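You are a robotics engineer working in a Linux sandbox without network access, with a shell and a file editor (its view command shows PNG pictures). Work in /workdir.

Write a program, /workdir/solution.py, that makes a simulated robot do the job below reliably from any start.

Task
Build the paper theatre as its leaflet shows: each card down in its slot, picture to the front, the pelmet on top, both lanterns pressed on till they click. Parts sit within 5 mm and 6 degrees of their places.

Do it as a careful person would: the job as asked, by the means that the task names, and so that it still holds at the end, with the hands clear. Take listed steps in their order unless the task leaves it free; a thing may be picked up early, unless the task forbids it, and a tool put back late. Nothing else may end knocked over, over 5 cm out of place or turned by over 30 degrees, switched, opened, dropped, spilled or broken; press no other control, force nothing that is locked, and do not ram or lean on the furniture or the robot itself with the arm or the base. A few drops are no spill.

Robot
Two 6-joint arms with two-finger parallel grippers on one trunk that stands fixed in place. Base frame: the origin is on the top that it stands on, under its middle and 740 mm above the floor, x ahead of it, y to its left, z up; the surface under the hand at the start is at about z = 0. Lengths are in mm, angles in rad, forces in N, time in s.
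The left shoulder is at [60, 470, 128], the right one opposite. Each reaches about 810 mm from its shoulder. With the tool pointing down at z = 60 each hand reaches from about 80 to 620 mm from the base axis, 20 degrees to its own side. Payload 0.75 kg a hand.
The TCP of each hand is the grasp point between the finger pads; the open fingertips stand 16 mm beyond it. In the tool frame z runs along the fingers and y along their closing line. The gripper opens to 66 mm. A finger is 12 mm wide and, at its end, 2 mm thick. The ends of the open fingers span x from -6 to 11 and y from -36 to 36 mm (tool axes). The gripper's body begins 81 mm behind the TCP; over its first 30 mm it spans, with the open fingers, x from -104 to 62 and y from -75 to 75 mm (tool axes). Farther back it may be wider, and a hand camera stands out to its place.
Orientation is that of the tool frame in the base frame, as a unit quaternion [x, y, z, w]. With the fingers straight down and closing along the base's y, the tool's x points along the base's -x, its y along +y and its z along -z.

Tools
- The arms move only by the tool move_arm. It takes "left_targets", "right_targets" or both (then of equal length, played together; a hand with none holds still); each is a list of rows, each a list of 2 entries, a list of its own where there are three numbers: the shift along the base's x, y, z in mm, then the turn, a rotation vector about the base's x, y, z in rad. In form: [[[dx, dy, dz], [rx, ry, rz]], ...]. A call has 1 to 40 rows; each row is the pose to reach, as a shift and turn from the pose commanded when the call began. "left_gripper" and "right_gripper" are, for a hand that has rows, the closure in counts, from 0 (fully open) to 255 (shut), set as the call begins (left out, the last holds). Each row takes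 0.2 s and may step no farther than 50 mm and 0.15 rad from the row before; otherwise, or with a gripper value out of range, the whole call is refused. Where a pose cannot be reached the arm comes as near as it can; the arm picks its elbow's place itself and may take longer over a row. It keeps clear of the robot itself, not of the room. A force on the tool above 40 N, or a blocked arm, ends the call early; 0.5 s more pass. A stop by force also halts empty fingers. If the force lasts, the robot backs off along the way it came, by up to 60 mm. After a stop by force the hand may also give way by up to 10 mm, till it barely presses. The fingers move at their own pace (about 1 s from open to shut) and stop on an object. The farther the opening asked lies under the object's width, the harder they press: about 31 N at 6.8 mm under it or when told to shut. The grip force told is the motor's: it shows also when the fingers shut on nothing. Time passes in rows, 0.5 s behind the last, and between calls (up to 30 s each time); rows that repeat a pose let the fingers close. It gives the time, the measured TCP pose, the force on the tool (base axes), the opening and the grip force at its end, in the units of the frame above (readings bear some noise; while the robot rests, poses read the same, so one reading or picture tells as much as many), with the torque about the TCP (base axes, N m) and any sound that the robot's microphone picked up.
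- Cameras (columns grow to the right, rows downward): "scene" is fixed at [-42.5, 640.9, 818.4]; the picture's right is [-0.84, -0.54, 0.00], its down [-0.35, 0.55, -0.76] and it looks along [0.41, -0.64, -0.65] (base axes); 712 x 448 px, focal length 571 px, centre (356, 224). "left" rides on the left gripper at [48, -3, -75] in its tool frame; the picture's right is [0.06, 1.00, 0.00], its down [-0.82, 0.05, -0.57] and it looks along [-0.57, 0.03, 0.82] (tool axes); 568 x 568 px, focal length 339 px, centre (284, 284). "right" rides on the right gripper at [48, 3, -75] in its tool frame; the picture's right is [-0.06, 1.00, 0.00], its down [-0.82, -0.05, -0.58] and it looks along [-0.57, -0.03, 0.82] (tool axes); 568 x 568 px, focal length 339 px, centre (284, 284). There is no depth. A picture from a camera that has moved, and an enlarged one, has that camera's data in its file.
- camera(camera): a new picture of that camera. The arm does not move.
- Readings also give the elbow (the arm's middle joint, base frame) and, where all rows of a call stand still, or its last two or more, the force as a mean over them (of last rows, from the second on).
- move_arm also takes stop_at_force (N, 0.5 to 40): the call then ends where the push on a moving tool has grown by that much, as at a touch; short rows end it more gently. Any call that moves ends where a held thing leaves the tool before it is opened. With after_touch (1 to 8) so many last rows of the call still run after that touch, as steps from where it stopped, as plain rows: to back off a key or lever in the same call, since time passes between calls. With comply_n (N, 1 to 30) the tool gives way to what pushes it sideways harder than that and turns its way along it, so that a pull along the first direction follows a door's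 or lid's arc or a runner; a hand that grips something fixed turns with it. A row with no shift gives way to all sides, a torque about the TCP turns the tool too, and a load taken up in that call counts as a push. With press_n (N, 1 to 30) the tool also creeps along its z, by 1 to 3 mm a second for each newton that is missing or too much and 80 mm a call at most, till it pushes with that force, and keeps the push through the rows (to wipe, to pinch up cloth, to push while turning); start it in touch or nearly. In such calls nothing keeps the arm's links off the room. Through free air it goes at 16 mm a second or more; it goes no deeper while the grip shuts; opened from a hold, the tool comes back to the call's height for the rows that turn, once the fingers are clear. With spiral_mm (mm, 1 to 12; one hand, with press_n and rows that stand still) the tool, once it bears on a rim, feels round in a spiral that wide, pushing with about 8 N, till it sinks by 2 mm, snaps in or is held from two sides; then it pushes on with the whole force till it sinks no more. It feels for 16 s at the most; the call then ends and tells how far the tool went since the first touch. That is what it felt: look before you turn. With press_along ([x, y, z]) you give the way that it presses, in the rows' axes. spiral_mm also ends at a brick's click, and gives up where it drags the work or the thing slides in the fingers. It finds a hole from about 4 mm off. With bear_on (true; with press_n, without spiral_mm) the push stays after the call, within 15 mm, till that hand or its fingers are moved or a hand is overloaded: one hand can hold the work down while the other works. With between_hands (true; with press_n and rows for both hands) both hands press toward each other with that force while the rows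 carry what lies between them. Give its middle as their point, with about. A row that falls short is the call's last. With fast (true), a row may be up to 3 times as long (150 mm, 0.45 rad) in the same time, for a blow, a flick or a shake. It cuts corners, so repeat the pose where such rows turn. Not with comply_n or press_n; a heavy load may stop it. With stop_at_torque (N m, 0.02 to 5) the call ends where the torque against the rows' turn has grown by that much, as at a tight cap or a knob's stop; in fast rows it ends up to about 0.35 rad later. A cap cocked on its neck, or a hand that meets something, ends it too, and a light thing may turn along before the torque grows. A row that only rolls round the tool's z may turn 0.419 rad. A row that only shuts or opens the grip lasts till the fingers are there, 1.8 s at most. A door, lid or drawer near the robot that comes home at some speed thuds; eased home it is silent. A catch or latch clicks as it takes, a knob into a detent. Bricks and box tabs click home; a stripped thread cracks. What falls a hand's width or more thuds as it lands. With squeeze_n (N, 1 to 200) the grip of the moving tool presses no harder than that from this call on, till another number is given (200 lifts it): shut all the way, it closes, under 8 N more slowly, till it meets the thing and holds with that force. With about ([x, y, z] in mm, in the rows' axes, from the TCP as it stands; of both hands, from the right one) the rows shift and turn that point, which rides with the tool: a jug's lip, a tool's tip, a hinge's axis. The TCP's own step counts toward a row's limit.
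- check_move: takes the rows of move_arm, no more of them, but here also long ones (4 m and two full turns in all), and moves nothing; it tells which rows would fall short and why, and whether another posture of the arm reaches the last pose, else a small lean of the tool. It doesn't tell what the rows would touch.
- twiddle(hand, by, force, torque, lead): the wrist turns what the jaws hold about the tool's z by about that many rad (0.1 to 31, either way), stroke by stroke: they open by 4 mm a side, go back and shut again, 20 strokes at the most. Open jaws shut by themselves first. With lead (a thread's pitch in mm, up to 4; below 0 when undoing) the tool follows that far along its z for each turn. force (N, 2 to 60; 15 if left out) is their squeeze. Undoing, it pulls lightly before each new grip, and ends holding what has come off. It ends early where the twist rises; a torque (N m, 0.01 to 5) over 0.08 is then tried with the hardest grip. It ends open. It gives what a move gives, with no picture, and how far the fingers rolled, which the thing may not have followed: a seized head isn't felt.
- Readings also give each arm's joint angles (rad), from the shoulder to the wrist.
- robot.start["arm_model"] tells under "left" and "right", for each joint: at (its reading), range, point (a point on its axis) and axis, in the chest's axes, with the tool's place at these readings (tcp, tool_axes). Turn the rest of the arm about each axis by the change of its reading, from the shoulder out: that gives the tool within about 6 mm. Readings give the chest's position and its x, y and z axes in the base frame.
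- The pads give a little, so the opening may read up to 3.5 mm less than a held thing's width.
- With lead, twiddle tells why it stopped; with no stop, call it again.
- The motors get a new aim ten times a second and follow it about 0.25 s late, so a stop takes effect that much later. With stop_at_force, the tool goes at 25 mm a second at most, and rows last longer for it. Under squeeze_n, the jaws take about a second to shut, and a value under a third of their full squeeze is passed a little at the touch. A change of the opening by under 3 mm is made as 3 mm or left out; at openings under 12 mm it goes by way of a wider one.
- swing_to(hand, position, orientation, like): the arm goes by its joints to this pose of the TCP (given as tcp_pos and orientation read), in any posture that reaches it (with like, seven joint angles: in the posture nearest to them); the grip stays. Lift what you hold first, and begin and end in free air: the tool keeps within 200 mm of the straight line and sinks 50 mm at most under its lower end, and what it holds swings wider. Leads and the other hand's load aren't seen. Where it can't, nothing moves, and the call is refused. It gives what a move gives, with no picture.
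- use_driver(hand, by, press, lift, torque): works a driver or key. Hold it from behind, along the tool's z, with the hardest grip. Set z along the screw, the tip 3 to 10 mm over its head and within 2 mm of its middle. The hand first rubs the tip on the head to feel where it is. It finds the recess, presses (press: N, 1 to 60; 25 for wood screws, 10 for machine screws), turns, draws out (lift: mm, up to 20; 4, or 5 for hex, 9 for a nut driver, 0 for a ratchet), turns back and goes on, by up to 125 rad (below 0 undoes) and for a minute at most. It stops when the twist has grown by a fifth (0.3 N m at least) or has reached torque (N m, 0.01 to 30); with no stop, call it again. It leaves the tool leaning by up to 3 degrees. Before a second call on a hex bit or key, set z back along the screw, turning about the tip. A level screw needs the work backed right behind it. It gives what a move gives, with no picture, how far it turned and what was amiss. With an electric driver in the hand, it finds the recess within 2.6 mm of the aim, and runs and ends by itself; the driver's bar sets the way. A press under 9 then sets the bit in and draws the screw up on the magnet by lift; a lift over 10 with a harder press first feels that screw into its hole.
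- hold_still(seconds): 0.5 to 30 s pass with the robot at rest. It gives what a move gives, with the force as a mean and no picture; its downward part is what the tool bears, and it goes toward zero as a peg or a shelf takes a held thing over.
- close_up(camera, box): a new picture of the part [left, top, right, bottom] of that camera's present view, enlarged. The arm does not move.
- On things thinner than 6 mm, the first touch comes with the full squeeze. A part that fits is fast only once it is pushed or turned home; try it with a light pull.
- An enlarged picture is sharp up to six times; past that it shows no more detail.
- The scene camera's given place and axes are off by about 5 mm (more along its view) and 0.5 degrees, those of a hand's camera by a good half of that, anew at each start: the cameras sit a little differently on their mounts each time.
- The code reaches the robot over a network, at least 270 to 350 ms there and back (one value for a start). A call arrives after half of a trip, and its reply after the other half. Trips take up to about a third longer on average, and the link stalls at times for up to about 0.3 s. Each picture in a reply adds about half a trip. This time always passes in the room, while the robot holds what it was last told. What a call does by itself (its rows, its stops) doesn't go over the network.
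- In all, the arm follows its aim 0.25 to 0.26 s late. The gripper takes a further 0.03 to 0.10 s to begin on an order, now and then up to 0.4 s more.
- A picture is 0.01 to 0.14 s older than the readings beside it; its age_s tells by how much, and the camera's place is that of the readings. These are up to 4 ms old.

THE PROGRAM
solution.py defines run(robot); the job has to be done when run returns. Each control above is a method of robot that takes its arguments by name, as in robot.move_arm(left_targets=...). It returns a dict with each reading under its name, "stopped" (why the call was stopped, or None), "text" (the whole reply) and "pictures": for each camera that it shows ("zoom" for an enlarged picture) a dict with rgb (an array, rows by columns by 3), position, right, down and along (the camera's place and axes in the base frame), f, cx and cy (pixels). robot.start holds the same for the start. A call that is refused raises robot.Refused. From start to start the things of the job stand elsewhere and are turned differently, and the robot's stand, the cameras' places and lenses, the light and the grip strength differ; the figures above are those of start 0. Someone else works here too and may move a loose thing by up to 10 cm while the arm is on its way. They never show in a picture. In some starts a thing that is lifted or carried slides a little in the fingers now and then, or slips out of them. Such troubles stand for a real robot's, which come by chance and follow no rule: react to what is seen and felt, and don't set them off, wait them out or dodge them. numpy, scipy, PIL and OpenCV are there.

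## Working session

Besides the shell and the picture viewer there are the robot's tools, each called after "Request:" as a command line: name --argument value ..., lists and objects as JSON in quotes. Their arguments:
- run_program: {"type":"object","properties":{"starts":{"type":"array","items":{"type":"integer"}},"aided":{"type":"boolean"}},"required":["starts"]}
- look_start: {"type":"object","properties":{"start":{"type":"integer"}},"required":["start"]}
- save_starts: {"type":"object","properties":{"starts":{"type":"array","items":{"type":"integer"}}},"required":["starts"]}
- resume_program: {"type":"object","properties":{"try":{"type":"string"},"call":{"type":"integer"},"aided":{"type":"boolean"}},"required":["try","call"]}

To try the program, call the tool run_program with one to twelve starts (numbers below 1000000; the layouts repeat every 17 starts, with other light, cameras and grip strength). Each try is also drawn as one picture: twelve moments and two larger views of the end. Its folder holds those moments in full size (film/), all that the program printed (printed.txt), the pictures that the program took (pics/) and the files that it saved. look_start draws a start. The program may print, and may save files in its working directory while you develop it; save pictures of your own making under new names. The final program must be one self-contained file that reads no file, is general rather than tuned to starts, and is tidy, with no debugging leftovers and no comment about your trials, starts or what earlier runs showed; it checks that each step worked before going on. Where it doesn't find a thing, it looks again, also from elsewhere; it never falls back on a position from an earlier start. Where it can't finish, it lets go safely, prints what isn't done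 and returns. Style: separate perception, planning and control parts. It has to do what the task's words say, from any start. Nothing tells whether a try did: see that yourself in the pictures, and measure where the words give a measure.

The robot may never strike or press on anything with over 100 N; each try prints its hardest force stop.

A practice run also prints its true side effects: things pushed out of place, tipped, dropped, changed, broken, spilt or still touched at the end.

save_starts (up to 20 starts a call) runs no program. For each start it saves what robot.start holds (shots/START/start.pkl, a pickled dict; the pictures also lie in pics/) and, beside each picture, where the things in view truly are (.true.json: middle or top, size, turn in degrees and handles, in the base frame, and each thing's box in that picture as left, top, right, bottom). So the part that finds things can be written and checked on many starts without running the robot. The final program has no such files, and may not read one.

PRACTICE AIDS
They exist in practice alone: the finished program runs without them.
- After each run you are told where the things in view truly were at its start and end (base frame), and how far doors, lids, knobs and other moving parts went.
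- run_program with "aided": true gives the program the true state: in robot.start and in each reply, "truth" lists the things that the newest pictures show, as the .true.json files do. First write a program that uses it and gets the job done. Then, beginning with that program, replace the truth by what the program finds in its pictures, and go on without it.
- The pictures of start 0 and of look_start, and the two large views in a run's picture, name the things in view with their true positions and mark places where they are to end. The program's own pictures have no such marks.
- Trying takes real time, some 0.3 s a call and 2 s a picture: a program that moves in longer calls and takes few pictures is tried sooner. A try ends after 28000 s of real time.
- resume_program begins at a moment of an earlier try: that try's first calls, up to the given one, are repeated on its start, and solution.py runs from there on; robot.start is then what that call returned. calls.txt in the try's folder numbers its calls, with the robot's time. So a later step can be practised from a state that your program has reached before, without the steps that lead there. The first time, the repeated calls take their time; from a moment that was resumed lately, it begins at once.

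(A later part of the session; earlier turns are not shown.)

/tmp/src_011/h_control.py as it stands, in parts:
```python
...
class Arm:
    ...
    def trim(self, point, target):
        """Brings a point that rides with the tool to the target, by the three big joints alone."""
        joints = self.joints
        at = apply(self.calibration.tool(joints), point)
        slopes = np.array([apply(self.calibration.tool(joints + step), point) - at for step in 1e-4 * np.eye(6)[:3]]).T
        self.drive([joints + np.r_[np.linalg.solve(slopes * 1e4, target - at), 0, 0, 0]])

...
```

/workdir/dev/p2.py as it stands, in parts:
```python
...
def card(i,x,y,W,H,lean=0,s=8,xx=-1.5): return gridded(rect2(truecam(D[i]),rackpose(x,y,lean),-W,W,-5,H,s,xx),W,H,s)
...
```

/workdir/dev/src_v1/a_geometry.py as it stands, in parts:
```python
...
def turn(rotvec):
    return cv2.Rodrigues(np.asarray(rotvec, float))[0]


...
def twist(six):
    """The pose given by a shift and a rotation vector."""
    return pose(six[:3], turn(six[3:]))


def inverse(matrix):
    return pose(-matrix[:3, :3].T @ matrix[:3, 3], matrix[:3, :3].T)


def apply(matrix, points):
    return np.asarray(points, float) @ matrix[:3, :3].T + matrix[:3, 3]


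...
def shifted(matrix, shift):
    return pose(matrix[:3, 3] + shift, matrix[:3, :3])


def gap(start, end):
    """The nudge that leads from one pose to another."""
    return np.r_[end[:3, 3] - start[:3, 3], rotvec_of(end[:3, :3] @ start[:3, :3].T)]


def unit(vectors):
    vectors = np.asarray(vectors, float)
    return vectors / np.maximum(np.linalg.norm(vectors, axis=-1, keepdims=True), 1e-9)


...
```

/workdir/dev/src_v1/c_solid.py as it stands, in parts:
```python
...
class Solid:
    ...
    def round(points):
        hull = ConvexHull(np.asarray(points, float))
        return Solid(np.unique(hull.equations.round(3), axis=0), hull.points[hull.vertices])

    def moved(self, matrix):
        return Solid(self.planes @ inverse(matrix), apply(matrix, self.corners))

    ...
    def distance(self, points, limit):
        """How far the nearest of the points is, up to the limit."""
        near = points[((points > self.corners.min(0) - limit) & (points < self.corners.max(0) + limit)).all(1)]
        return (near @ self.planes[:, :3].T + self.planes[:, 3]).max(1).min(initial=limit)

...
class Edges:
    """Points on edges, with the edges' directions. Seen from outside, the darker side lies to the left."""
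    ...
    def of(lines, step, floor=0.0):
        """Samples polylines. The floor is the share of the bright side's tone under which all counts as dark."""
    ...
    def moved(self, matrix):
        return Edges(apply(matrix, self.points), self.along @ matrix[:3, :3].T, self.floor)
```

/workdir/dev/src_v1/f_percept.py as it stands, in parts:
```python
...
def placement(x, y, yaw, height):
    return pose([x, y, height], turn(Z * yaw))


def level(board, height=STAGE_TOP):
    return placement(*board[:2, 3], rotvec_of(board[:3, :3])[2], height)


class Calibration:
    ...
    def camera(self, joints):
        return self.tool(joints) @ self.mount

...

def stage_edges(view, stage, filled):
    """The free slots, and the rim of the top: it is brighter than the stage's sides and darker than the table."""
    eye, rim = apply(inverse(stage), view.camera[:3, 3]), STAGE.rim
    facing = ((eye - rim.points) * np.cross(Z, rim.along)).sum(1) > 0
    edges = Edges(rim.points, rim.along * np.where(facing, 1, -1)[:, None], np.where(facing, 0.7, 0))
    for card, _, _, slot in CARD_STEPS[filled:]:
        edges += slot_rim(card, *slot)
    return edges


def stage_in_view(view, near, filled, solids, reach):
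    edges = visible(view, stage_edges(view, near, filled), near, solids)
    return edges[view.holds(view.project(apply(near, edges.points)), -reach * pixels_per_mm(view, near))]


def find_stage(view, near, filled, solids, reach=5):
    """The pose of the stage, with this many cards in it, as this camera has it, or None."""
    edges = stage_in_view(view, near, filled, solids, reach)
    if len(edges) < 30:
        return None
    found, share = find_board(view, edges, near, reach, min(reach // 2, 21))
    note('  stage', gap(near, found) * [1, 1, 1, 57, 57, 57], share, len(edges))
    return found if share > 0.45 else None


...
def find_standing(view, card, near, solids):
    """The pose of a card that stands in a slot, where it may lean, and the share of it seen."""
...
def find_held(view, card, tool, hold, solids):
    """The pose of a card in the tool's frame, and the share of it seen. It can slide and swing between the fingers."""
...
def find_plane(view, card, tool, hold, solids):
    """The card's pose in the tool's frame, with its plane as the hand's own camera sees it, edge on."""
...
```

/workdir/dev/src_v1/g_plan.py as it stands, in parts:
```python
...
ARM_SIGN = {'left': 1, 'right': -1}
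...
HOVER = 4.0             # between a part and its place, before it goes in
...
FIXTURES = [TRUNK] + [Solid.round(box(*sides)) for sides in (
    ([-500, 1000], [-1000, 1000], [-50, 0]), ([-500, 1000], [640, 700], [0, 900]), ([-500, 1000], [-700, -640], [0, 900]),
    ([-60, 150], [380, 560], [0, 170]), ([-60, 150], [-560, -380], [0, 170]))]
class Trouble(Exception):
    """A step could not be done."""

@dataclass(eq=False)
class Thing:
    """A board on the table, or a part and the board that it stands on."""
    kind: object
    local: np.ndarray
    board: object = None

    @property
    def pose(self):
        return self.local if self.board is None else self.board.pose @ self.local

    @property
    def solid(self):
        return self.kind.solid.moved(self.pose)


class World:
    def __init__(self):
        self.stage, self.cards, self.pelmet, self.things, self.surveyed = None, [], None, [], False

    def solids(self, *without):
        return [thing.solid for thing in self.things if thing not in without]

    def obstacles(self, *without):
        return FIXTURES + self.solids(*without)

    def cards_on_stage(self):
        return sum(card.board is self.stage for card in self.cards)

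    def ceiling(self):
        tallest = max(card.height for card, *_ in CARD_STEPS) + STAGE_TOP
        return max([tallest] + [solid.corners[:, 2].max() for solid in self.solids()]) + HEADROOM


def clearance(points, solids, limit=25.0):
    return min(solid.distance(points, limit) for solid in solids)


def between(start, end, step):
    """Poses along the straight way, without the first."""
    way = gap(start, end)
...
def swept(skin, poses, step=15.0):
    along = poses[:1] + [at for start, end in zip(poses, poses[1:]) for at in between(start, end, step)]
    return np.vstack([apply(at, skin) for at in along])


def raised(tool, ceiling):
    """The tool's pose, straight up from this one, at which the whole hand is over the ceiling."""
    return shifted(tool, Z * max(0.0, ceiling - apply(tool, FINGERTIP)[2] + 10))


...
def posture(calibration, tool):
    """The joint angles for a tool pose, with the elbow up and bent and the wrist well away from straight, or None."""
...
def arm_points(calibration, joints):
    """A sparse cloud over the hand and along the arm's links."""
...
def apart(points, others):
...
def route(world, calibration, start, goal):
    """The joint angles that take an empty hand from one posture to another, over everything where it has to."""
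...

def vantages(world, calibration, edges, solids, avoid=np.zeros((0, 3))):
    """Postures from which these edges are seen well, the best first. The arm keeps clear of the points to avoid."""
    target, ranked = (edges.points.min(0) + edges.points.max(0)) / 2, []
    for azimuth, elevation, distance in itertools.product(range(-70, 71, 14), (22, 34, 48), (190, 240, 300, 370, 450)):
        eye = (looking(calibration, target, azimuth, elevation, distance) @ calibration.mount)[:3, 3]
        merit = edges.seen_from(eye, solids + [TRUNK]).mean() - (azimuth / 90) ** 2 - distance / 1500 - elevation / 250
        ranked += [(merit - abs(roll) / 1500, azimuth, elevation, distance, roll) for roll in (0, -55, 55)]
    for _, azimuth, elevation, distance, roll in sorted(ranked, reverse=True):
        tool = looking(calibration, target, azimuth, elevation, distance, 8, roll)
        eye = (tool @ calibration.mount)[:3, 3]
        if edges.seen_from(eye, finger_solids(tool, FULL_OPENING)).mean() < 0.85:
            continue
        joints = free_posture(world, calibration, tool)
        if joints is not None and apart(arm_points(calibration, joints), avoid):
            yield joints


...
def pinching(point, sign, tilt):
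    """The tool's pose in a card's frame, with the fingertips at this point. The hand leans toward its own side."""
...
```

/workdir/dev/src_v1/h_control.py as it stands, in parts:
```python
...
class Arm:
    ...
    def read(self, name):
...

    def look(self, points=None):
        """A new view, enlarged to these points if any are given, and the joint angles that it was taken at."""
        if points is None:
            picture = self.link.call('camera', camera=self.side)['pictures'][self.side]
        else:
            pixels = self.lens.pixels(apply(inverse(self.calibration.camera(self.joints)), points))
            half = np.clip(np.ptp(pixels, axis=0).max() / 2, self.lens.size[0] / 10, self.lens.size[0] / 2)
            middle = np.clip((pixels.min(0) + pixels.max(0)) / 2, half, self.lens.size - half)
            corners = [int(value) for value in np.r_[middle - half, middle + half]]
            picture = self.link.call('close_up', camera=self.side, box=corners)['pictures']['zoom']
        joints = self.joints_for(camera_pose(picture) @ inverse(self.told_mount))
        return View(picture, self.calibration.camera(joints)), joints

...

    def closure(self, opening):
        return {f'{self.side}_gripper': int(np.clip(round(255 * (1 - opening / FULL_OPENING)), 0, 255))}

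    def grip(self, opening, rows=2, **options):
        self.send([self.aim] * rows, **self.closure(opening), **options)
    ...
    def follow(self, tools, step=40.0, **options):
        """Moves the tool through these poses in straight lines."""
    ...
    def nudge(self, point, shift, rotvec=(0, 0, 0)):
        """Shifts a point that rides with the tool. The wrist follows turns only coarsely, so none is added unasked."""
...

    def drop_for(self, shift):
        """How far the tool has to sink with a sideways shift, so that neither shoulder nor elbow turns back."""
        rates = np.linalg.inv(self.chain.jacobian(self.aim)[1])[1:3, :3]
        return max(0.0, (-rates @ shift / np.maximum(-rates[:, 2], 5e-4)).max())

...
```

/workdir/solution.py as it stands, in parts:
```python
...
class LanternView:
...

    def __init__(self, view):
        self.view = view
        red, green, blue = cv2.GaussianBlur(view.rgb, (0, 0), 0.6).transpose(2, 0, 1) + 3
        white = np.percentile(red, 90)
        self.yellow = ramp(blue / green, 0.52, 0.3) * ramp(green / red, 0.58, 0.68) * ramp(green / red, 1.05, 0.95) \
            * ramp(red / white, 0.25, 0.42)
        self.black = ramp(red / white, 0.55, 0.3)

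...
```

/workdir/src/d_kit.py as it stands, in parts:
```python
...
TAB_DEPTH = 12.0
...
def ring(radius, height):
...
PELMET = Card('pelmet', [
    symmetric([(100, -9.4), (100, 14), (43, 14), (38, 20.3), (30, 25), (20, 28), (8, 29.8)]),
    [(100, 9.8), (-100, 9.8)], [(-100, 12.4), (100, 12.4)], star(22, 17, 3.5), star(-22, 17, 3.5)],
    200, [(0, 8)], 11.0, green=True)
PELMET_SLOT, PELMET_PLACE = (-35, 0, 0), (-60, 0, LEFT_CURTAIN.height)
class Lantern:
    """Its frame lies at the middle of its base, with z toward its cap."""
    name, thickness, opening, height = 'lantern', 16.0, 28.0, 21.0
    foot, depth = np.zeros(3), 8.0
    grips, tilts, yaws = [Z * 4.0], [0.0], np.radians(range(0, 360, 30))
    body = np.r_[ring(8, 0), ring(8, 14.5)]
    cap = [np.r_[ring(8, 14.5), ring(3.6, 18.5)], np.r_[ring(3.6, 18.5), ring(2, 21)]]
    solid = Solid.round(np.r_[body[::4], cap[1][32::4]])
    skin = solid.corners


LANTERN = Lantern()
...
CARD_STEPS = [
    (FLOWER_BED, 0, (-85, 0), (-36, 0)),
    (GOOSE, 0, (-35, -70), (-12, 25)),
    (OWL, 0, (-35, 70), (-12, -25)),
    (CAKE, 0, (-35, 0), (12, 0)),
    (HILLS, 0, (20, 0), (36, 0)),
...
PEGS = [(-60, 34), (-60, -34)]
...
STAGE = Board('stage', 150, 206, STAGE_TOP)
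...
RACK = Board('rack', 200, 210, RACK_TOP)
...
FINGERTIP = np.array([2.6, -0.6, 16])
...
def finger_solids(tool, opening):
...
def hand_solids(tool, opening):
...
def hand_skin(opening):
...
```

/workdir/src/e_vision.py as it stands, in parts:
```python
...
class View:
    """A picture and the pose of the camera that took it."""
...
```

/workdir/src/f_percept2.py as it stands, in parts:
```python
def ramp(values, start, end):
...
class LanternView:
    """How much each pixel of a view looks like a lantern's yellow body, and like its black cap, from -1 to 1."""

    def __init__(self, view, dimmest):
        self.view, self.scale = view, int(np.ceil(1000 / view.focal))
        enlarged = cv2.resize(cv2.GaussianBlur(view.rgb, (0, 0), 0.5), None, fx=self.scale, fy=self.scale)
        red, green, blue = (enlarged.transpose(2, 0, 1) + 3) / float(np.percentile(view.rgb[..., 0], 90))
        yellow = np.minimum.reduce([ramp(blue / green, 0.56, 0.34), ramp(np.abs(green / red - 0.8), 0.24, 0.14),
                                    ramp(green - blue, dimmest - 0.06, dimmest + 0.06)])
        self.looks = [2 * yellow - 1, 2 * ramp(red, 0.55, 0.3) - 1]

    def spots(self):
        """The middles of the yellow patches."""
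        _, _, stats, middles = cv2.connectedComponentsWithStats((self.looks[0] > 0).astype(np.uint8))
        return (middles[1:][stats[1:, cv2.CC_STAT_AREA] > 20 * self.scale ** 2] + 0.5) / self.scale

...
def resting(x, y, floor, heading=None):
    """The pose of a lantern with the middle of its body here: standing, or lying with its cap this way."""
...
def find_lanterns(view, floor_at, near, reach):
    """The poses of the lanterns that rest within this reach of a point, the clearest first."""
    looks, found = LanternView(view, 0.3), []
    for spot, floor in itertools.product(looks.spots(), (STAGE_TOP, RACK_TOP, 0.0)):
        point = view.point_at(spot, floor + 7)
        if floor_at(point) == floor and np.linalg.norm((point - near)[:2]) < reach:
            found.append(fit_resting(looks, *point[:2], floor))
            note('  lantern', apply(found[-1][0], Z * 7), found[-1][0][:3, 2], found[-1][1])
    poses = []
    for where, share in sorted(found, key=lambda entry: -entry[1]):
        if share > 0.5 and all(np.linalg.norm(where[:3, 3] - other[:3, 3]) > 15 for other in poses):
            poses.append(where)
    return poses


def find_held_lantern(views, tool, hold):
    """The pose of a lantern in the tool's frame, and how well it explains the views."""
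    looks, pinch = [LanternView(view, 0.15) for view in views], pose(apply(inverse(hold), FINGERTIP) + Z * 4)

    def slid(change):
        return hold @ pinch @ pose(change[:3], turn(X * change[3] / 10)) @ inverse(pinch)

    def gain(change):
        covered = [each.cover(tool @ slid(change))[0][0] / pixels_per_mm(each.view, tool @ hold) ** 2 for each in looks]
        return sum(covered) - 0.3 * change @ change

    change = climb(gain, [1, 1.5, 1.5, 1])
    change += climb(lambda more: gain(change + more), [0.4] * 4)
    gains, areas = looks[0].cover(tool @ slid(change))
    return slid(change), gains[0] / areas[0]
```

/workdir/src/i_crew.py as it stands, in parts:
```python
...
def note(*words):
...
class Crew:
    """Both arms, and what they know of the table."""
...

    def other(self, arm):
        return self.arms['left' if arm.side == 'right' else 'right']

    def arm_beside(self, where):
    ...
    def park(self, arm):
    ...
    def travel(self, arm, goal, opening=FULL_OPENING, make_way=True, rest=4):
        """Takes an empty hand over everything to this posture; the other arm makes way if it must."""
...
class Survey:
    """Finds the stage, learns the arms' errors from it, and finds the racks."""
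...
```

View /workdir/view/a.png

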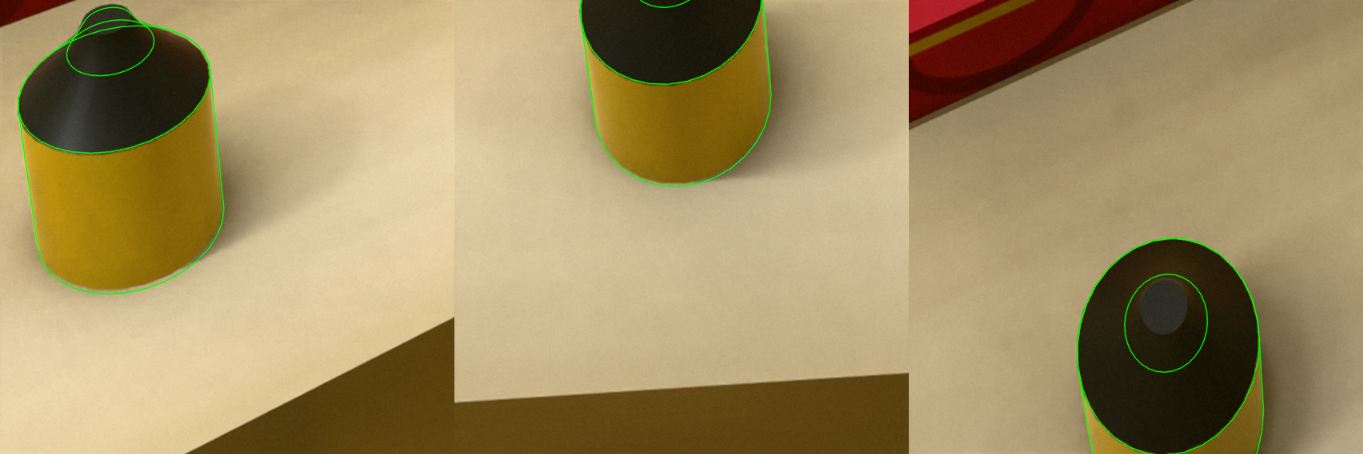

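```bash
cd /workdir && python3 - <<'E'
import re
def sub(p,*pairs):
    s=open(p).read()
    for a,b in pairs:
        assert a in s,(p,a)
        s=s.replace(a,b)
    open(p,'w').write(s)
sub('src/d_kit.py',('ring(8, 14.5)','ring(8, 14.1)'),('[Z * 4.0]','[Z * 5.0]'))
sub('src/f_percept2.py',('def __init__(self, view, dimmest):','def __init__(self, view):'),
 ('ramp(green - blue, dimmest - 0.06, dimmest + 0.06)])','ramp(green - blue, 0.1, 0.22)])'),
 ('        self.looks = [','        self.vivid = (yellow > 0.5) & (green - blue > 0.3)    # the boards\' shaded sides are a duller yellow\n        self.looks = ['),
 ('(self.looks[0] > 0).astype','self.vivid.astype'),('> 20 * self.scale','> 12 * self.scale'),
 ('LanternView(view, 0.3)','LanternView(view)'),('LanternView(view, 0.15)','LanternView(view)'),('share > 0.5 and','share > 0.3 and'))
sub('src/f_percept.py',
 ('def stage_edges(view, stage, filled):','def stage_edges(view, stage, slots):'),
 ('    for card, _, _, slot in CARD_STEPS[filled:]:\n','    for card, slot in slots:\n'),
 ('near, filled,','near, slots,'),('near, filled)','near, slots)'),
 ('with this many cards in it,','with these slots free,'))
sub('src/g_plan.py',
 ('''        self.stage, self.cards, self.pelmet, self.things, self.surveyed = None, [], None, [], False
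''','''        self.stage, self.cards, self.pelmet, self.things, self.surveyed = None, [], None, [], False

    def floor_at(self, point):
        """The height of the board, or of the table, that lies under a point."""
        boards = [thing for thing in self.things if isinstance(thing.kind, Board)]
        return max([0.0] + [board.kind.height for board in boards if board.solid.distance(np.r_[point[:2], 8][None], 1) < 0])
'''),
 ('''    def cards_on_stage(self):
        return sum(card.board is self.stage for card in self.cards)
''','''    def free_slots(self):
        return [(card.kind, step[3]) for card, step in zip(self.cards, CARD_STEPS) if card.board is not self.stage]
'''),
 ('def vantages(world, calibration, edges, solids, avoid=np.zeros((0, 3))):','def vantages(world, calibration, edges, solids, avoid=np.zeros((0, 3)), elevations=(22, 34, 48)):'),
 ('range(-70, 71, 14), (22, 34, 48),','range(-70, 71, 14), elevations,'))
s=open('src/g_plan.py').read()
s=s[:s.index('@dataclass\nclass Transfer')]+'''@dataclass
class Transfer:
    """How a part goes from where it stands to its place."""
    side: str
    hold: np.ndarray     # the part's pose in the tool's frame
    start: np.ndarray    # the part's pose as it is taken
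    height: float = 0.0          # of the part's frame while it is carried
    taking: np.ndarray = None    # clouds of where the arm passes as it takes the part, and as it places it
    placing: np.ndarray = None

    def tool(self, where):
        return where @ inverse(self.hold)

    def aloft(self, where):
        return self.tool(shifted(where, Z * (self.height - where[2, 3])))


def access(world, calibration, tool, part, most=6.0):
    """How much room the hand has as it comes straight down to a pose, less a toll for a stretched or twisted arm,
    and the arm's postures there and above. None if it is out of reach."""
    path, postures = [tool, raised(tool, world.ceiling())], []
    for at in path:
        postures.append(posture(calibration, at))
        if postures[-1] is None:
            return None
    room = clearance(swept(hand_skin(part.kind.opening), path), world.obstacles(part), most)
    return room - 4 * max(0.0, 1.0 - min(joints[2] for joints in postures)) - 0.2 * abs(postures[0][5]), postures


def plan_transfer(world, calibrations, part, goal):
    """The arm, grip, tilt and carrying height that leave the most room."""
    kind, ranked = part.kind, []
    for (side, calibration), (rank, point), tilt in itertools.product(calibrations.items(), enumerate(kind.grips), kind.tilts):
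        grip = pinching(point, ARM_SIGN[side], tilt)
        placing = access(world, calibration, goal @ grip, part)
        for start in (part.pose @ pose(rotation=turn(Z * yaw)) for yaw in kind.yaws if placing):
            taking = access(world, calibration, start @ grip, part)
            if taking:
                merit = min(taking[0], placing[0]) + 0.1 * taking[0] - 3.6 * tilt - 0.3 * rank
                ranked.append((merit, Transfer(side, inverse(grip), start), taking[1], placing[1]))
    tallest = max(thing.solid.corners[:, 2].max() for thing in world.things if world.stage in (thing, thing.board))
    for _, transfer, taking, placing in sorted(ranked, key=lambda entry: -entry[0]):
        calibration = calibrations[transfer.side]
        load = np.r_[hand_skin(kind.opening)[::3], apply(transfer.hold, kind.skin)]
        for transfer.height in np.arange(tallest + TAB_DEPTH + 22, world.ceiling() + 45, 10):
            way = [transfer.aloft(transfer.start), transfer.aloft(goal)]
            if clearance(swept(load, way), world.obstacles(part)) >= 18:
                break
        aloft = [posture(calibration, tool) for tool in way]
        if all(joints is not None for joints in aloft):
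            transfer.taking = np.vstack([arm_points(calibration, joints) for joints in taking + aloft[:1]])
            transfer.placing = np.vstack([arm_points(calibration, joints) for joints in placing + aloft[1:]])
            return transfer
    raise Trouble(f'neither arm can take the {kind.name} to its place')


def upright(where):
    return where[2, 2] > 0.9


def clearings(world, part, room):
    """Spots on the table before the stage that have this much room."""
    spots = [apply(world.stage.pose, [x, y, 0]) * [1, 1, 0] for x in (-125, -165) for y in (-40, -100, 0, 60)]
    return [spot for spot in spots if clearance(np.array([spot + 10 * Z]), world.solids(part) + FIXTURES[:1] + FIXTURES[2:], room) >= room]


def plan_righting(world, calibrations, part):
    """How to take a lying lantern and the pose to set it down in: steep enough to fall on its base, or else
    lying again, where the hand can lean toward its cap."""
    ranked = []
    for (side, calibration), flip in itertools.product(calibrations.items(), (1, -1)):
        grips = []
        for lean in np.radians([45, 35, 25, 15, 0]):
            rotation = turn(-Y * lean) @ np.c_[flip * Z, -flip * Y, X]
            grip = pose(Z * 7 + 3.5 * rotation[:, 2], rotation) @ pose(-FINGERTIP)
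            taking = access(world, calibration, part.pose @ grip, part, 8)
            if taking and taking[0] > (0.5 if lean else -3):
                grips.append((lean, grip))
        for (lean, grip), spot, heading in itertools.product(grips[:1], clearings(world, part, 40)[:3], LANTERN.yaws):
            lying = resting(*spot[:2], 0.0, heading)
            rises = [lean + tilt for tilt in np.radians([50, 42, 34]) if lean + tilt > np.radians(62)]
            for rise in np.minimum(rises, np.pi / 2).tolist() + [0.0]:
                goal = lying @ pose(Z * 7, turn(-Y * rise)) @ pose(-Z * 7)
                goal = shifted(goal, -Z * apply(goal, LANTERN.body)[:, 2].min())
                placing = access(world, calibration, shifted(goal @ grip, Z * 10), part, 20)
                if placing and placing[0] > 10:
                    homeward = goal[:3, 2] @ unit((calibration.chain.points[0] - spot) * [1, 1, 0])
                    ranked.append((10 * rise + 0.3 * placing[0] + homeward, Transfer(side, inverse(grip), part.pose), goal))
                    break
    if not ranked:
        raise Trouble('a lantern lies out of reach')
    return max(ranked, key=lambda entry: entry[0])[1:]
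'''
open('src/g_plan.py','w').write(s)

s=open('src/h_control.py').read()
s=s[:s.index('    def drop_for')]+'''    def trim(self, tool, point, across):
        """Comes down close to a pose and sets it right along one direction, by the waist, which moves most finely."""
        self.follow([shifted(tool, Z * 3)], step=12)
        tangent = unit(np.cross(Z, tool[:3, 3] - self.chain.points[0]))
        for _ in range(8):
            miss = self.miss(tool, point)
            note('    trim', miss * [1, 1, 1, 57, 57, 57])
            if np.abs(miss[3:]).max() > 0.02 or miss[2] < -3.5:
                self.nudge(point, miss[:3] * [0.8, 0.8, 0.6], miss[3:] * (np.abs(miss[3:]) > 0.012))
            elif abs(miss[:3] @ across) > 0.6:
                step = np.clip(miss[:3] @ across / (tangent @ across), -4, 4)
                self.nudge(point, tangent * (step + 0.3 * np.sign(step)))
            else:
                break

    def lower(self, point, target, slack=1.0, steer=0.0):
        """Lowers a point that rides with the tool to a target, or till it bears on something. Gives what is left."""
        now = apply(self.tool, point)
        stride, command = max(3.0, 0.01 * np.linalg.norm(now[:2] - self.chain.points[0, :2])), now[2]
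        while now[2] > target[2] + 0.8 and now[2] - command < 1.5 * slack * stride:
            step = min(stride, now[2] - target[2] + 1)
            if self.nudge(point, np.r_[steer * (target - now)[:2], -step])['stopped']:
                break
            now, command = apply(self.tool, point), command - step
            note('    lower', now - target, now[2] - command, self.read('contact_force'))
        return apply(self.tool, point)[2] - target[2]
'''
s=s.replace('''    def look(self, points=None):''','''    def look(self, points=None, green=False):''').replace('View(picture, self.calibration.camera(joints)), joints','View(picture, self.calibration.camera(joints), green), joints')
s=s.replace('''    def closure(self, opening):
        return {''','''    def closure(self, opening):
        if opening is None:
            return {}
        return {''')
open('src/h_control.py','w').write(s)
E
cat > src/j_job.py <<'E'
# ======================================================================================================
# The job: taking each part to its place
# ======================================================================================================

ATTEMPTS = 7


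class Mishap(Trouble):
    """A part is not where it was thought to be."""


class Handling:
    """One arm takes a part up."""

    def __init__(self, crew, part, transfer):
        self.crew, self.world, self.part, self.kind, self.transfer = crew, crew.world, part, part.kind, transfer
        self.arm = crew.arms[transfer.side]
        note('plan', self.kind.name, self.arm.side, 'tilt', np.degrees(np.arccos(-self.transfer.tool(transfer.start)[2, 2])), transfer.height)

    @property
    def held(self):
        return self.arm.tool @ self.transfer.hold

    def over_part(self, gap_over):
        """The tool's pose straight above its grip, with the fingertips this far over the part."""
        taking = self.transfer.tool(self.transfer.start)
        return shifted(taking, Z * (self.part.solid.corners[:, 2].max() - apply(taking, FINGERTIP)[2] + gap_over))

    def sight_lantern(self):
        """Makes sure from close by that the lantern is still there, and learns its place better."""
        self.arm.follow([self.over_part(30)], rest=2)
        middle = apply(self.part.pose, Z * 7)
        for found in find_lanterns(self.arm.look()[0], self.world.floor_at, middle, 12):
            if found[:3, 2] @ self.part.pose[:3, 2] > 0.9:
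                self.transfer.start = found @ inverse(self.part.pose) @ self.transfer.start
                self.part.local = found
                return
        raise Mishap('a lantern is not where it was')

    def take(self):
        arm, transfer = self.arm, self.transfer
        self.crew.travel(arm, posture(arm.calibration, raised(self.over_part(0), self.world.ceiling())), 28, rest=1)
        if self.kind is LANTERN:
            self.sight_lantern()
        taking = transfer.tool(transfer.start)
        arm.follow([self.over_part(14)])
        if arm.lower(FINGERTIP, apply(taking, FINGERTIP), slack=1.3, steer=0.5) > 5:
            raise Mishap(f'something is in the way of taking the {self.kind.name}')
        arm.grip(0, 3)
        note('gripped', arm.opening, arm.miss(taking, FINGERTIP) * [1, 1, 1, 57, 57, 57])
        if not self.holds():
            raise Mishap(f'the {self.kind.name} is not where it was')
        slide = gap(np.eye(4), inverse(self.held) @ transfer.start)
        transfer.hold = transfer.hold @ twist(slide * [0, 1, 1, 1, 0, 0])
        arm.follow([shifted(arm.tool, Z * 18)], step=6, free=False, rest=0)
        self.world.things.remove(self.part)

    def holds(self):
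        return -2.2 < self.arm.opening - self.kind.thickness < 2.5


class Righting(Handling):
    """Sets a lying lantern on its base, or lays it where that can be done."""

    def __init__(self, crew, part):
        transfer, self.goal = plan_righting(crew.world, crew.calibrations(), part)
        super().__init__(crew, part, transfer)
        note('righting', self.goal[:3, 3], self.goal[:3, 2])

    def carry_out(self):
        arm = self.arm
        self.take()
        tool = self.transfer.tool(self.goal)
        self.crew.travel(arm, posture(arm.calibration, raised(tool, self.world.ceiling())), None, rest=0)
        arm.follow([shifted(tool, Z * 14)])
        arm.lower(FINGERTIP, apply(tool, FINGERTIP) - Z * 1.0, slack=0.8, steer=0.3)
        arm.grip(self.kind.opening + 6, 4)
        self.crew.rise(arm)


class Errand(Handling):
    """One arm takes a part to its place on the stage, while the other arm's camera watches."""

    def __init__(self, crew, part, place):
        self.place = place
        self.stage = crew.world.stage.pose    # as the carrying arm has it
        self.tie = np.eye(4)                  # from the watching arm's world to the carrying arm's
        super().__init__(crew, part, plan_transfer(crew.world, crew.calibrations(), part, self.goal))
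        self.viewer = crew.other(self.arm)

    @property
    def goal(self):
        return self.stage @ self.place

    @property
    def mouth(self):
        """The frame in which the part's foot is at the origin just as it begins to go in."""
        return self.goal @ pose(self.kind.foot + Z * self.kind.depth)

    @property
    def foot(self):
        return apply(self.transfer.hold, self.kind.foot)

    def progress(self):
        return apply(inverse(self.mouth) @ self.arm.tool, self.foot)

    def tool_over_goal(self, gap_under, aside=0.0):
        """The tool's pose with the part this far short of entering."""
        return self.transfer.tool(self.goal @ pose([aside, 0, self.kind.depth + gap_under]))

    def vantage(self):
        hover = self.tool_over_goal(HOVER)
        hiders = self.world.solids(self.part, self.world.stage) + hand_solids(hover, self.kind.thickness)
        edges = self.kind.edges.moved(hover @ self.transfer.hold)
        for joints in vantages(self.world, self.viewer.calibration, edges, hiders, self.transfer.placing):
            return joints
        raise Trouble(f'the place of the {self.kind.name} cannot be watched')

    def watch(self, where, green=False):
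        """The other camera's view, enlarged round the part at this pose."""
        corners = self.kind.solid.corners
        view = self.viewer.look(apply(where, corners + 22 * unit(corners - corners.mean(0))), green)[0]
        view.camera = self.tie @ view.camera
        return view

    def hiders(self, viewer):
        return self.crew.hiders(viewer) + [self.kind.solid.moved(self.held)]

    def see_stage(self):
        self.watched = find_stage(self.viewer.look()[0], self.world.stage.pose, self.world.free_slots(), self.hiders(self.viewer))
        if self.watched is None:
            raise Trouble('the stage is not seen')
        self.stage = self.world.stage.local = level(self.watched)
        self.tie = self.stage @ inverse(self.watched)

    def confirm_stage(self):
        self.own_view = self.arm.look()[0]
        self.stage = confirm_stage(self.own_view, self.stage, self.world.free_slots(), self.hiders(self.arm))
        self.tie = self.stage @ inverse(self.watched)

    def adopt(self, hold, share):
        note('  held', gap(np.eye(4), inverse(self.transfer.hold) @ hold) * [1, 1, 1, 57, 57, 57], share)
        if share < 0.4:
            raise Trouble(f'the {self.kind.name} is not seen in the hand')
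        self.transfer.hold = hold

    def let_go(self):
        self.arm.grip(self.kind.opening)
        self.part.board, self.part.local = self.world.stage, self.place
        self.world.things.append(self.part)
        self.crew.rise(self.arm)

    def fetch(self):
        crew, viewer, transfer = self.crew, self.viewer, self.transfer
        vantage = self.vantage()
        if apart(arm_points(viewer.calibration, vantage), transfer.taking):
            crew.travel(viewer, vantage, rest=0)
        elif not apart(arm_points(viewer.calibration, viewer.joints), np.r_[transfer.taking, transfer.placing]):
            crew.park(viewer)
        self.take()
        self.carry()
        if np.abs(viewer.joints - vantage).max() > 0.15:
            crew.travel(viewer, vantage, make_way=False, rest=0)

    def withdraw(self):
        self.arm.follow([shifted(self.arm.tool, Z * 15)], step=8, free=False, rest=0)

    def carry_out(self):
        self.fetch()
        for attempt in range(ATTEMPTS):
            self.measure()
            if self.enter(attempt):
                break
            self.withdraw()
        else:
            raise Trouble(f'the {self.kind.name} does not go in')
        self.let_go()
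        self.check()


class CardErrand(Errand):
    def beside_goal(self):
        return self.transfer.aloft(self.goal @ pose(-X * 12))

    def carry(self):
        self.arm.follow([self.transfer.aloft(self.transfer.start), self.beside_goal()], step=30, rest=2)

    def withdraw(self):
        super().withdraw()
        self.arm.follow([self.transfer.aloft(self.goal), self.beside_goal()], step=12, free=False, rest=3)

    def see_hold(self):
        view = self.watch(self.held, self.kind.green)
        self.adopt(*find_held(view, self.kind, self.arm.tool, self.transfer.hold, self.crew.hiders(self.viewer)))

    def measure(self):
        """Finds the stage with both cameras, and the card in the hand."""
        arm, transfer = self.arm, self.transfer
        transfer.hold, _ = find_plane(arm.look()[0], self.kind, arm.tool, transfer.hold, finger_solids(arm.tool, arm.opening))
        self.see_stage()
        arm.follow([transfer.aloft(self.goal), self.tool_over_goal(HOVER + 16)], step=15, rest=3)
        self.confirm_stage()
        self.see_hold()

    def seated(self):
        self.see_hold()
        off = gap(self.goal, self.held)
        note('  home', off * [1, 1, 1, 57, 57, 57])
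        return off[2] + np.linalg.norm(off[3:5]) * self.kind.tab / 2 < TAB_DEPTH / 2

    def enter(self, attempt):
        """Lowers the card to its slot and, where it sticks, strokes it along the slot. Tells whether it went in."""
        arm, mouth, foot = self.arm, self.mouth, self.foot
        aside = (0, 0, 1, -1, 0, 2, -2)[attempt]
        arm.trim(self.tool_over_goal(3, aside), foot, mouth[:3, 0])
        arm.lower(foot, apply(mouth, -Z * 5), slack=0.8)
        for stroke in ARM_SIGN[arm.side] * np.array([3, 3, -4, -4, 4, 4]):
            if self.progress()[2] > -3.5:
                arm.nudge(foot, mouth[:3, :3] @ [1.5 * (aside - self.progress()[0]), stroke, -0.7])
                note('    stroke', self.progress())
        if self.progress()[2] > -3.5:
            return False
        arm.lower(foot, apply(mouth, -Z * (TAB_DEPTH - 0.5)), steer=0.5)
        return self.seated()

    def check(self):
        found, share = find_standing(self.watch(self.goal, self.kind.green), self.kind, self.goal, self.crew.hiders(self.viewer, self.part))
        note('placed', self.kind.name, gap(self.goal, found) * [1, 1, 1, 57, 57, 57], share)


class PelmetErrand(CardErrand):
    def enter(self, attempt):
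        return False


class LanternErrand(Errand):
    def carry(self):
        self.crew.travel(self.arm, posture(self.arm.calibration, self.tool_over_goal(45)), None, make_way=False, rest=2)

    def withdraw(self):
        super().withdraw()
        self.arm.follow([self.tool_over_goal(45)], step=12, free=False, rest=2)

    def see_hold(self):
        self.adopt(*find_held_lantern([self.own_view, self.watch(self.held)], self.arm.tool, self.transfer.hold))

    def measure(self):
        self.see_stage()
        self.arm.follow([self.tool_over_goal(HOVER + 12)], step=15, rest=3)
        self.confirm_stage()
        self.see_hold()

    def enter(self, attempt):
        return False

    def check(self):
        pass


class Builder:
    def __init__(self, robot):
        self.crew = Crew(robot)
        self.world = self.crew.world
        self.leads = []    # where lanterns were last seen or set down

    def spot_lantern(self):
        """Looks for a loose lantern: where one was last, then before the pelmet's rack and the stage."""
        world, crew = self.world, self.crew
        world.things = [thing for thing in world.things if thing.kind is not LANTERN or thing.board is world.stage]
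        taken = [thing.pose[:3, 3] for thing in world.things if thing.kind is LANTERN]
        places = [apply(world.pelmet.board.pose, [x, y, 0]) for x, y in ((-80, 0), (-140, 90), (-120, -90))]
        places += [apply(world.stage.pose, [x, y, 0]) for x, y in ((-130, -50), (0, -50), (-130, 80))]
        for place in self.leads[:1] + places:
            arm = crew.arm_beside(pose(place))
            goal = next(vantages(world, arm.calibration, Edges.of([ring(70, 0) + place], 15), [], elevations=(50, 62)), None)
            if goal is None:
                continue
            crew.travel(arm, goal)
            found = [Thing(LANTERN, where) for where in find_lanterns(arm.look()[0], world.floor_at, place, 200)
                     if all(np.linalg.norm(where[:3, 3] - peg) > 12 for peg in taken)]
            if found:
                world.things += found
                found.sort(key=lambda lantern: (not upright(lantern.pose), np.linalg.norm(lantern.pose[:3, 3] - place)))
                self.leads = [lantern.pose[:3, 3] for lantern in found]
                return found[0]
        raise Trouble('a lantern is nowhere in sight')

    def fit_lantern(self, peg):
        for _ in range(8):
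            lantern = self.spot_lantern()
            try:
                if upright(lantern.pose):
                    LanternErrand(self.crew, lantern, pose([*peg, 0])).carry_out()
                    self.leads.pop(0)
                    return
                righting = Righting(self.crew, lantern)
                righting.carry_out()
                self.leads[0] = righting.goal[:3, 3]
            except Mishap as mishap:
                note('MISHAP', mishap)
                for arm in self.crew.arms.values():
                    self.crew.rise(arm)
        raise Trouble('a lantern cannot be taken')

    def build(self):
        Survey(self.crew).carry_out()
        for peg in PEGS:
            self.fit_lantern(peg)
        for part, (_, _, _, slot) in zip(self.world.cards, CARD_STEPS):
            CardErrand(self.crew, part, pose([*slot, 0])).carry_out()
        PelmetErrand(self.crew, self.world.pelmet, pose(PELMET_PLACE)).carry_out()


def run(robot):
    Builder(robot).build()
E
python3 - <<'E'
import os
os.chdir('/workdir')
p='src/i_crew.py'; s=open(p).read()
s=s.replace('''    def other(self, arm):''','''    def calibrations(self):
        return {side: arm.calibration for side, arm in self.arms.items()}

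    def other(self, arm):''')
open(p,'w').write(s)
p='src/d_kit.py'; s=open(p).read()
s=s.replace("    skin = solid.corners\n","    skin, edges = solid.corners, Edges.of([ring(9, 2), ring(9, 12)], 2)\n")
open(p,'w').write(s)
E
cat dev/fake.py
```

```text
"""Dry run of the planner with perfect arms: python3 dev/fake.py"""
exec(open('/workdir/dev/lib.py').read())
import time
st=pickle.load(open('shots/12/start.pkl','rb'))
class R: start=st
b=Builder(R); cal={s:a.calibration for s,a in b.arms.items()}
for S in ((299,-160),(249,-60),(249,-160)):
    w=World(); w.stage=Thing(STAGE,placement(*S,0,22)); racks=[Thing(RACK,placement(S[0]+20,S[1]+d,0,16)) for d in(238,-238)]
    cards=[Thing(c,pose([*s,0]),racks[r]) for c,r,s,_ in CARD_STEPS]; w.things=[w.stage]+racks+cards
    print(S)
    for s in cal:
        Q=list(survey_postures(w,cal[s],ARM_SIGN[s],w.stage.pose)); print('  ',s,len(Q),np.std(Q[:7],0),[int(np.linalg.norm(cal[s].camera(q)[:3,3]-w.stage.pose[:3,3])) for q in Q[:7]])
    w.surveyed=True
    for p,(c,_,_,slot) in zip(cards,CARD_STEPS):
        t0=time.time(); goal=w.stage.pose@pose([*slot,0])
        try: t=plan_transfer(w,cal,p,goal)
        except Trouble as e: print(e); continue
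        t1=time.time(); g=inverse(t.hold); o='left' if t.side=='right' else 'right'; hover=shifted(goal,Z*16)
        room=[clearance(swept(hand_skin(CARD_OPENING),[x@g,raised(x@g,w.ceiling())]),w.obstacles(p)) for x in(p.pose,goal)]
        hid=w.solids(p,w.stage)+hand_solids(t.tool(hover),3)
        q=next(vantages(w,cal[o],c.edges.moved(hover),hid,t.placing)); eye=cal[o].camera(q)[:3,3]; d=eye-hover[:3,3]
        print(f'   {c.name:14s}{t.side:6s} tilt {np.degrees(np.arccos(-t.hold[2,2])):3.0f} tip',apply(g,FINGERTIP).round(),'h',t.height,'room',np.array(room),'elbow',posture(cal[t.side],goal@g)[2].round(2),'eye',eye.round(),'az %.0f seen %.2f'%(np.degrees(np.arctan2(d[1],-d[0])),c.edges.moved(hover).seen_from(eye,hid).mean()),apart(arm_points(cal[o],q),t.taking),'%.1f %.1f'%(t1-t0,time.time()-t1))
        p.board,p.local=w.stage,pose([*slot,0])
```

```bash
cd /workdir && cat > dev/fake2.py <<'E'
"""Dry run of the lantern and pelmet planner with perfect arms"""
exec(open('/workdir/dev/lib.py').read())
import time
st=pickle.load(open('shots/12/start.pkl','rb'))
class R: start=st
crew=Crew(R); cal=crew.calibrations()
def world(S):
    w=World(); w.stage=Thing(STAGE,placement(*S,0,22)); racks=[Thing(RACK,placement(S[0]+20,S[1]+d,0,16)) for d in(238,-238)]
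    w.cards=[Thing(c,pose([*s,0]),racks[r]) for c,r,s,_ in CARD_STEPS]; w.pelmet=Thing(PELMET,pose(PELMET_SLOT),racks[1]); w.things=[w.stage]+racks+w.cards+[w.pelmet]; w.surveyed=True
    return w
def describe(tool): return f'tilt {np.degrees(np.arccos(-tool[2,2])):3.0f}'
if __name__=='__main__':
  for s in range(16):
    T={}
    for f in glob.glob(f'shots/{s}/pics/*.true.json'):
        for t in json.load(open(f))['things']: T[(t['name'],tuple(t['centre']))]=t
    pel=[t for t in T.values() if 'pelmet' in t['name']][0]['centre']; S=(pel[0]+15,pel[1]+238)
    w=world(S); crew.world=w
    ls=[Thing(LANTERN,resting(*t['centre'][:2],16,np.radians(t['yaw']) if t['tilt'] else None)) for t in T.values() if 'lantern' in t['name']]
    ls.sort(key=lambda l:not upright(l.pose)); w.things+=ls
    place=apply(w.pelmet.board.pose,[-80,0,0]); q=next(vantages(w,cal['right'],Edges.of([ring(70,0)+place],15),[],elevations=(50,62)),None)
    print(s,S,'eye',None if q is None else (cal['right'].camera(q)[:3,3]-place).round())
    for l,peg in zip(ls,PEGS):
        t0=time.time()
        try:
            for k in range(3):
                if upright(l.pose): break
                t,goal=plan_righting(w,cal,l); c=cal[t.side]; a,b=t.tool(t.start),t.tool(goal)
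                qa,qb=[posture(c,raised(x,w.ceiling())) for x in(a,b)]
                print('     right',t.side,l.pose[:3,2],describe(a),describe(b),'lean',np.degrees(np.arccos(goal[2,2])).round(),goal[:3,3].round(),posture(c,a),posture(c,b),len(route(w,c,qa,qb)),'%.1f'%(time.time()-t0))
                l.local=pose(goal[:3,3]*[1,1,0]) if goal[2,2]>.5 else goal
            e=LanternErrand(crew,l,pose([*peg,0])); t=e.transfer; c=cal[t.side]; v=e.vantage(); eye=e.viewer.calibration.camera(v)[:3,3]-e.goal[:3,3]
            print('   ',t.side,'room %.1f'%access(w,c,t.tool(t.start),l)[0],'roll',posture(c,t.tool(t.start))[5].round(1),'eye',eye.round(),'%.1f'%(time.time()-t0))
        except Trouble as x: print('    TROUBLE',x)
        l.board,l.local=w.stage,pose([*peg,0])
E
timeout 560 python3 dev/fake2.py 2>&1 | cut -c1-200
```

```text
0 (299.0, -110.0) eye [-136.   72.  184.]
    right room 4.9 roll 0.7 eye [-185.  166.  187.] 0.6
     right right [-0.99  0.14  0.  ] tilt  15 tilt  15 lean 90.0 [ 178. -204.    8.] [ 0.25 -0.1   2.42  0.11  1.07  0.32] [1.14 0.19 2.1  0.03 1.11 0.08] 10 1.0
     right right [-0.5  -0.87  0.  ] tilt  35 tilt  35 lean 90.0 [ 174. -143.    8.] [1.13 0.43 1.85 0.05 1.47 0.06] [ 1.32  0.56  1.61 -0.14  1.57 -0.21] 5 2.2
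     right right [-0. -1.  0.] tilt  35 tilt  35 lean 90.0 [ 174. -143.    8.] [ 1.32  0.56  1.61 -0.14  1.57 -0.21] [ 1.32  0.56  1.61 -0.14  1.57 -0.21] 1 6.4
    TROUBLE neither arm can take the lantern to its place
1 (299.0, -110.0) eye [-136.   72.  184.]
    right room 5.0 roll 0.2 eye [-185.  166.  187.] 0.7
    right room 5.0 roll -0.1 eye [-117.  322.  158.] 1.0
2 (299.0, -60.0) eye [-122.   -0.  146.]
    right room 5.0 roll -0.0 eye [-185.  166.  187.] 0.7
     right right [ 0.36 -0.93  0.  ] tilt  45 tilt  45 lean 90.0 [ 181. -160.    8.] [ 1.27  0.36  2.   -0.46  1.46  2.69] [ 0.87  0.47  1.87  0.58  1.41 -2.55] 45 2.2
     right right [-1.  0.  0.] tilt  35 tilt  35 lean 90.0 [ 174. -153.    8.] [0.92 0.39 1.92 0.5  1.27 0.66] [ 1.32  0.54  1.66 -0.15  1.54 -0.21] 12 4.4
     right right [-0. -1.  0.] tilt  35 tilt  35 lean 90.0 [ 174. -153.    8.] [ 1.32  0.54  1.66 -0.15  1.54 -0.21] [ 1.32  0.54  1.66 -0.15  1.54 -0.21] 1 8.7
    TROUBLE neither arm can take the lantern to its place
3 (249.0, -110.0) eye [-136.   72.  184.]
    right room 5.0 roll -0.1 eye [-172.  254.  226.] 0.8
    right room 4.9 roll 0.7 eye [-117.  322.  158.] 0.8
4 (249.0, -160.0) eye [-210.  112.  283.]
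    right room 3.5 roll 0.7 eye [-117.  322.  158.] 0.8
    TROUBLE a lantern lies out of reach
5 (249.0, -60.0) eye [-122.   -0.  146.]
    right room 5.0 roll -0.1 eye [-185.  166.  187.] 0.6
    right room 4.9 roll 0.7 eye [-172.  254.  226.] 0.9
6 (299.0, -160.0) eye [-231.   58.  283.]
    right room 5.0 roll 0.0 eye [-117.  322.  158.] 1.0
    right room 5.0 roll 0.1 eye [-117.  322.  158.] 1.0
7 (299.0, -60.0) eye [-122.   -0.  146.]
    right room 4.8 roll 0.8 eye [-185.  166.  187.] 0.7
    right room 5.0 roll 0.0 eye [-192.  284.  158.] 0.9
8 (299.0, -60.0) eye [-122.   -0.  146.]
    right room 5.0 roll -0.1 eye [-185.  166.  187.] 0.7
    right room 5.0 roll 0.2 eye [-192.  284.  158.] 0.8
9 (249.0, -110.0) eye [-136.   72.  184.]
    right room 4.9 roll 0.3 eye [-172.  254.  226.] 0.8
     right right [-0.12 -0.99  0.  ] tilt  45 tilt  45 lean 90.0 [ 124. -203.    8.] [ 1.04  0.14  2.38 -0.29  1.37 -0.24] [ 1.42  0.51  1.82 -0.11  1.6  -0.11] 8 2.2
     right right [-0. -1.  0.] tilt   0 tilt   0 lean 90.0 [ 124. -203.    8.] [ 1.33 -0.03  2.37  0.    0.8   2.89] [ 1.33 -0.03  2.37  0.    0.8   2.89] 1 4.7
     right right [-0. -1.  0.] tilt   0 tilt   0 lean 90.0 [ 124. -203.    8.] [ 1.33 -0.03  2.37  0.    0.8   2.89] [ 1.33 -0.03  2.37  0.    0.8   2.89] 1 7.2
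    TROUBLE neither arm can take the lantern to its place
10 (249.0, -60.0) eye [-122.   -0.  146.]
    right room 5.0 roll 0.0 eye [-185.  166.  187.] 0.6
     right right [-0.86  0.52  0.  ] tilt  25 tilt  25 lean 90.0 [128. -94.   8.] [ 0.46 -0.15  2.53  0.42  1.05 -2.4 ] [ 1.33  0.53  1.59  0.12  1.44 -2.9 ] 10 1.0
     right right [-0.5  -0.87  0.  ] tilt  25 tilt  25 lean 90.0 [124. -93.   8.] [1.33 0.54 1.57 0.12 1.45 0.24] [ 1.43  0.55  1.55 -0.06  1.47 -0.12] 6 5.0
     right right [-0. -1.  0.] tilt  25 tilt  25 lean 90.0 [124. -93.   8.] [ 1.43  0.55  1.55 -0.06  1.47 -0.12] [ 1.43  0.55  1.55 -0.06  1.47 -0.12] 1 7.0
    TROUBLE neither arm can take the lantern to its place
11 (299.0, -110.0) eye [-136.   72.  184.]
    right room 5.0 roll 0.0 eye [-185.  166.  187.] 0.7
     right right [ 0.07 -1.    0.  ] tilt  35 tilt  35 lean 90.0 [ 174. -143.    8.] [ 1.02  0.24  2.1  -0.35  1.33 -0.44] [ 1.32  0.56  1.61 -0.14  1.57 -0.21] 6 2.2
     right right [-0. -1.  0.] tilt  35 tilt  35 lean 90.0 [ 174. -143.    8.] [ 1.32  0.56  1.61 -0.14  1.57 -0.21] [ 1.32  0.56  1.61 -0.14  1.57 -0.21] 1 6.5
     right right [-0. -1.  0.] tilt  35 tilt  35 lean 90.0 [ 174. -143.    8.] [ 1.32  0.56  1.61 -0.14  1.57 -0.21] [ 1.32  0.56  1.61 -0.14  1.57 -0.21] 1 10.7
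    TROUBLE neither arm can take the lantern to its place
12 (299.0, -110.0) eye [-136.   72.  184.]
    right room 5.0 roll -0.2 eye [-185.  166.  187.] 0.7
    right room 5.0 roll -0.0 eye [-117.  322.  158.] 1.0
13 (249.0, -110.0) eye [-136.   72.  184.]
    right room 5.0 roll -0.0 eye [-172.  254.  226.] 0.7
    right room 0.5 roll 0.7 eye [-117.  322.  158.] 0.8
14 (299.0, -110.0) eye [-136.   72.  184.]
    right room 5.0 roll -0.1 eye [-185.  166.  187.] 0.7
     right right [-0.28  0.96  0.  ] tilt  25 tilt  25 lean 90.0 [ 178. -204.    8.] [ 0.31 -0.18  2.56  0.6   0.84  1.17] [1.13 0.31 1.97 0.04 1.29 0.07] 15 2.0
     right right [-0.5  -0.87  0.  ] tilt  35 tilt  35 lean 90.0 [ 174. -143.    8.] [1.13 0.43 1.85 0.05 1.47 0.06] [ 1.32  0.56  1.61 -0.14  1.57 -0.21] 5 3.3
     right right [-0. -1.  0.] tilt  35 tilt  35 lean 90.0 [ 174. -143.    8.] [ 1.32  0.56  1.61 -0.14  1.57 -0.21] [ 1.32  0.56  1.61 -0.14  1.57 -0.21] 1 7.6
    TROUBLE neither arm can take the lantern to its place
15 (299.0, -110.0) eye [-136.   72.  184.]
    right room 5.0 roll -0.1 eye [-185.  166.  187.] 0.7
     right right [ 0.44 -0.9   0.  ] tilt  45 tilt  45 lean 90.0 [ 174. -203.    8.] [ 1.23  0.22  2.26 -0.55  1.32 -0.48] [ 1.3   0.53  1.77 -0.19  1.61 -0.2 ] 6 2.2
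     right right [-0. -1.  0.] tilt  45 tilt  45 lean 90.0 [ 174. -203.    8.] [ 1.3   0.53  1.77 -0.19  1.61 -0.2 ] [ 1.3   0.53  1.77 -0.19  1.61 -0.2 ] 1 6.5
     right right [-0. -1.  0.] tilt  45 tilt  45 lean 90.0 [ 174. -203.    8.] [ 1.3   0.53  1.77 -0.19  1.61 -0.2 ] [ 1.3   0.53  1.77 -0.19  1.61 -0.2 ] 1 10.8
    TROUBLE neither arm can take the lantern to its place
```

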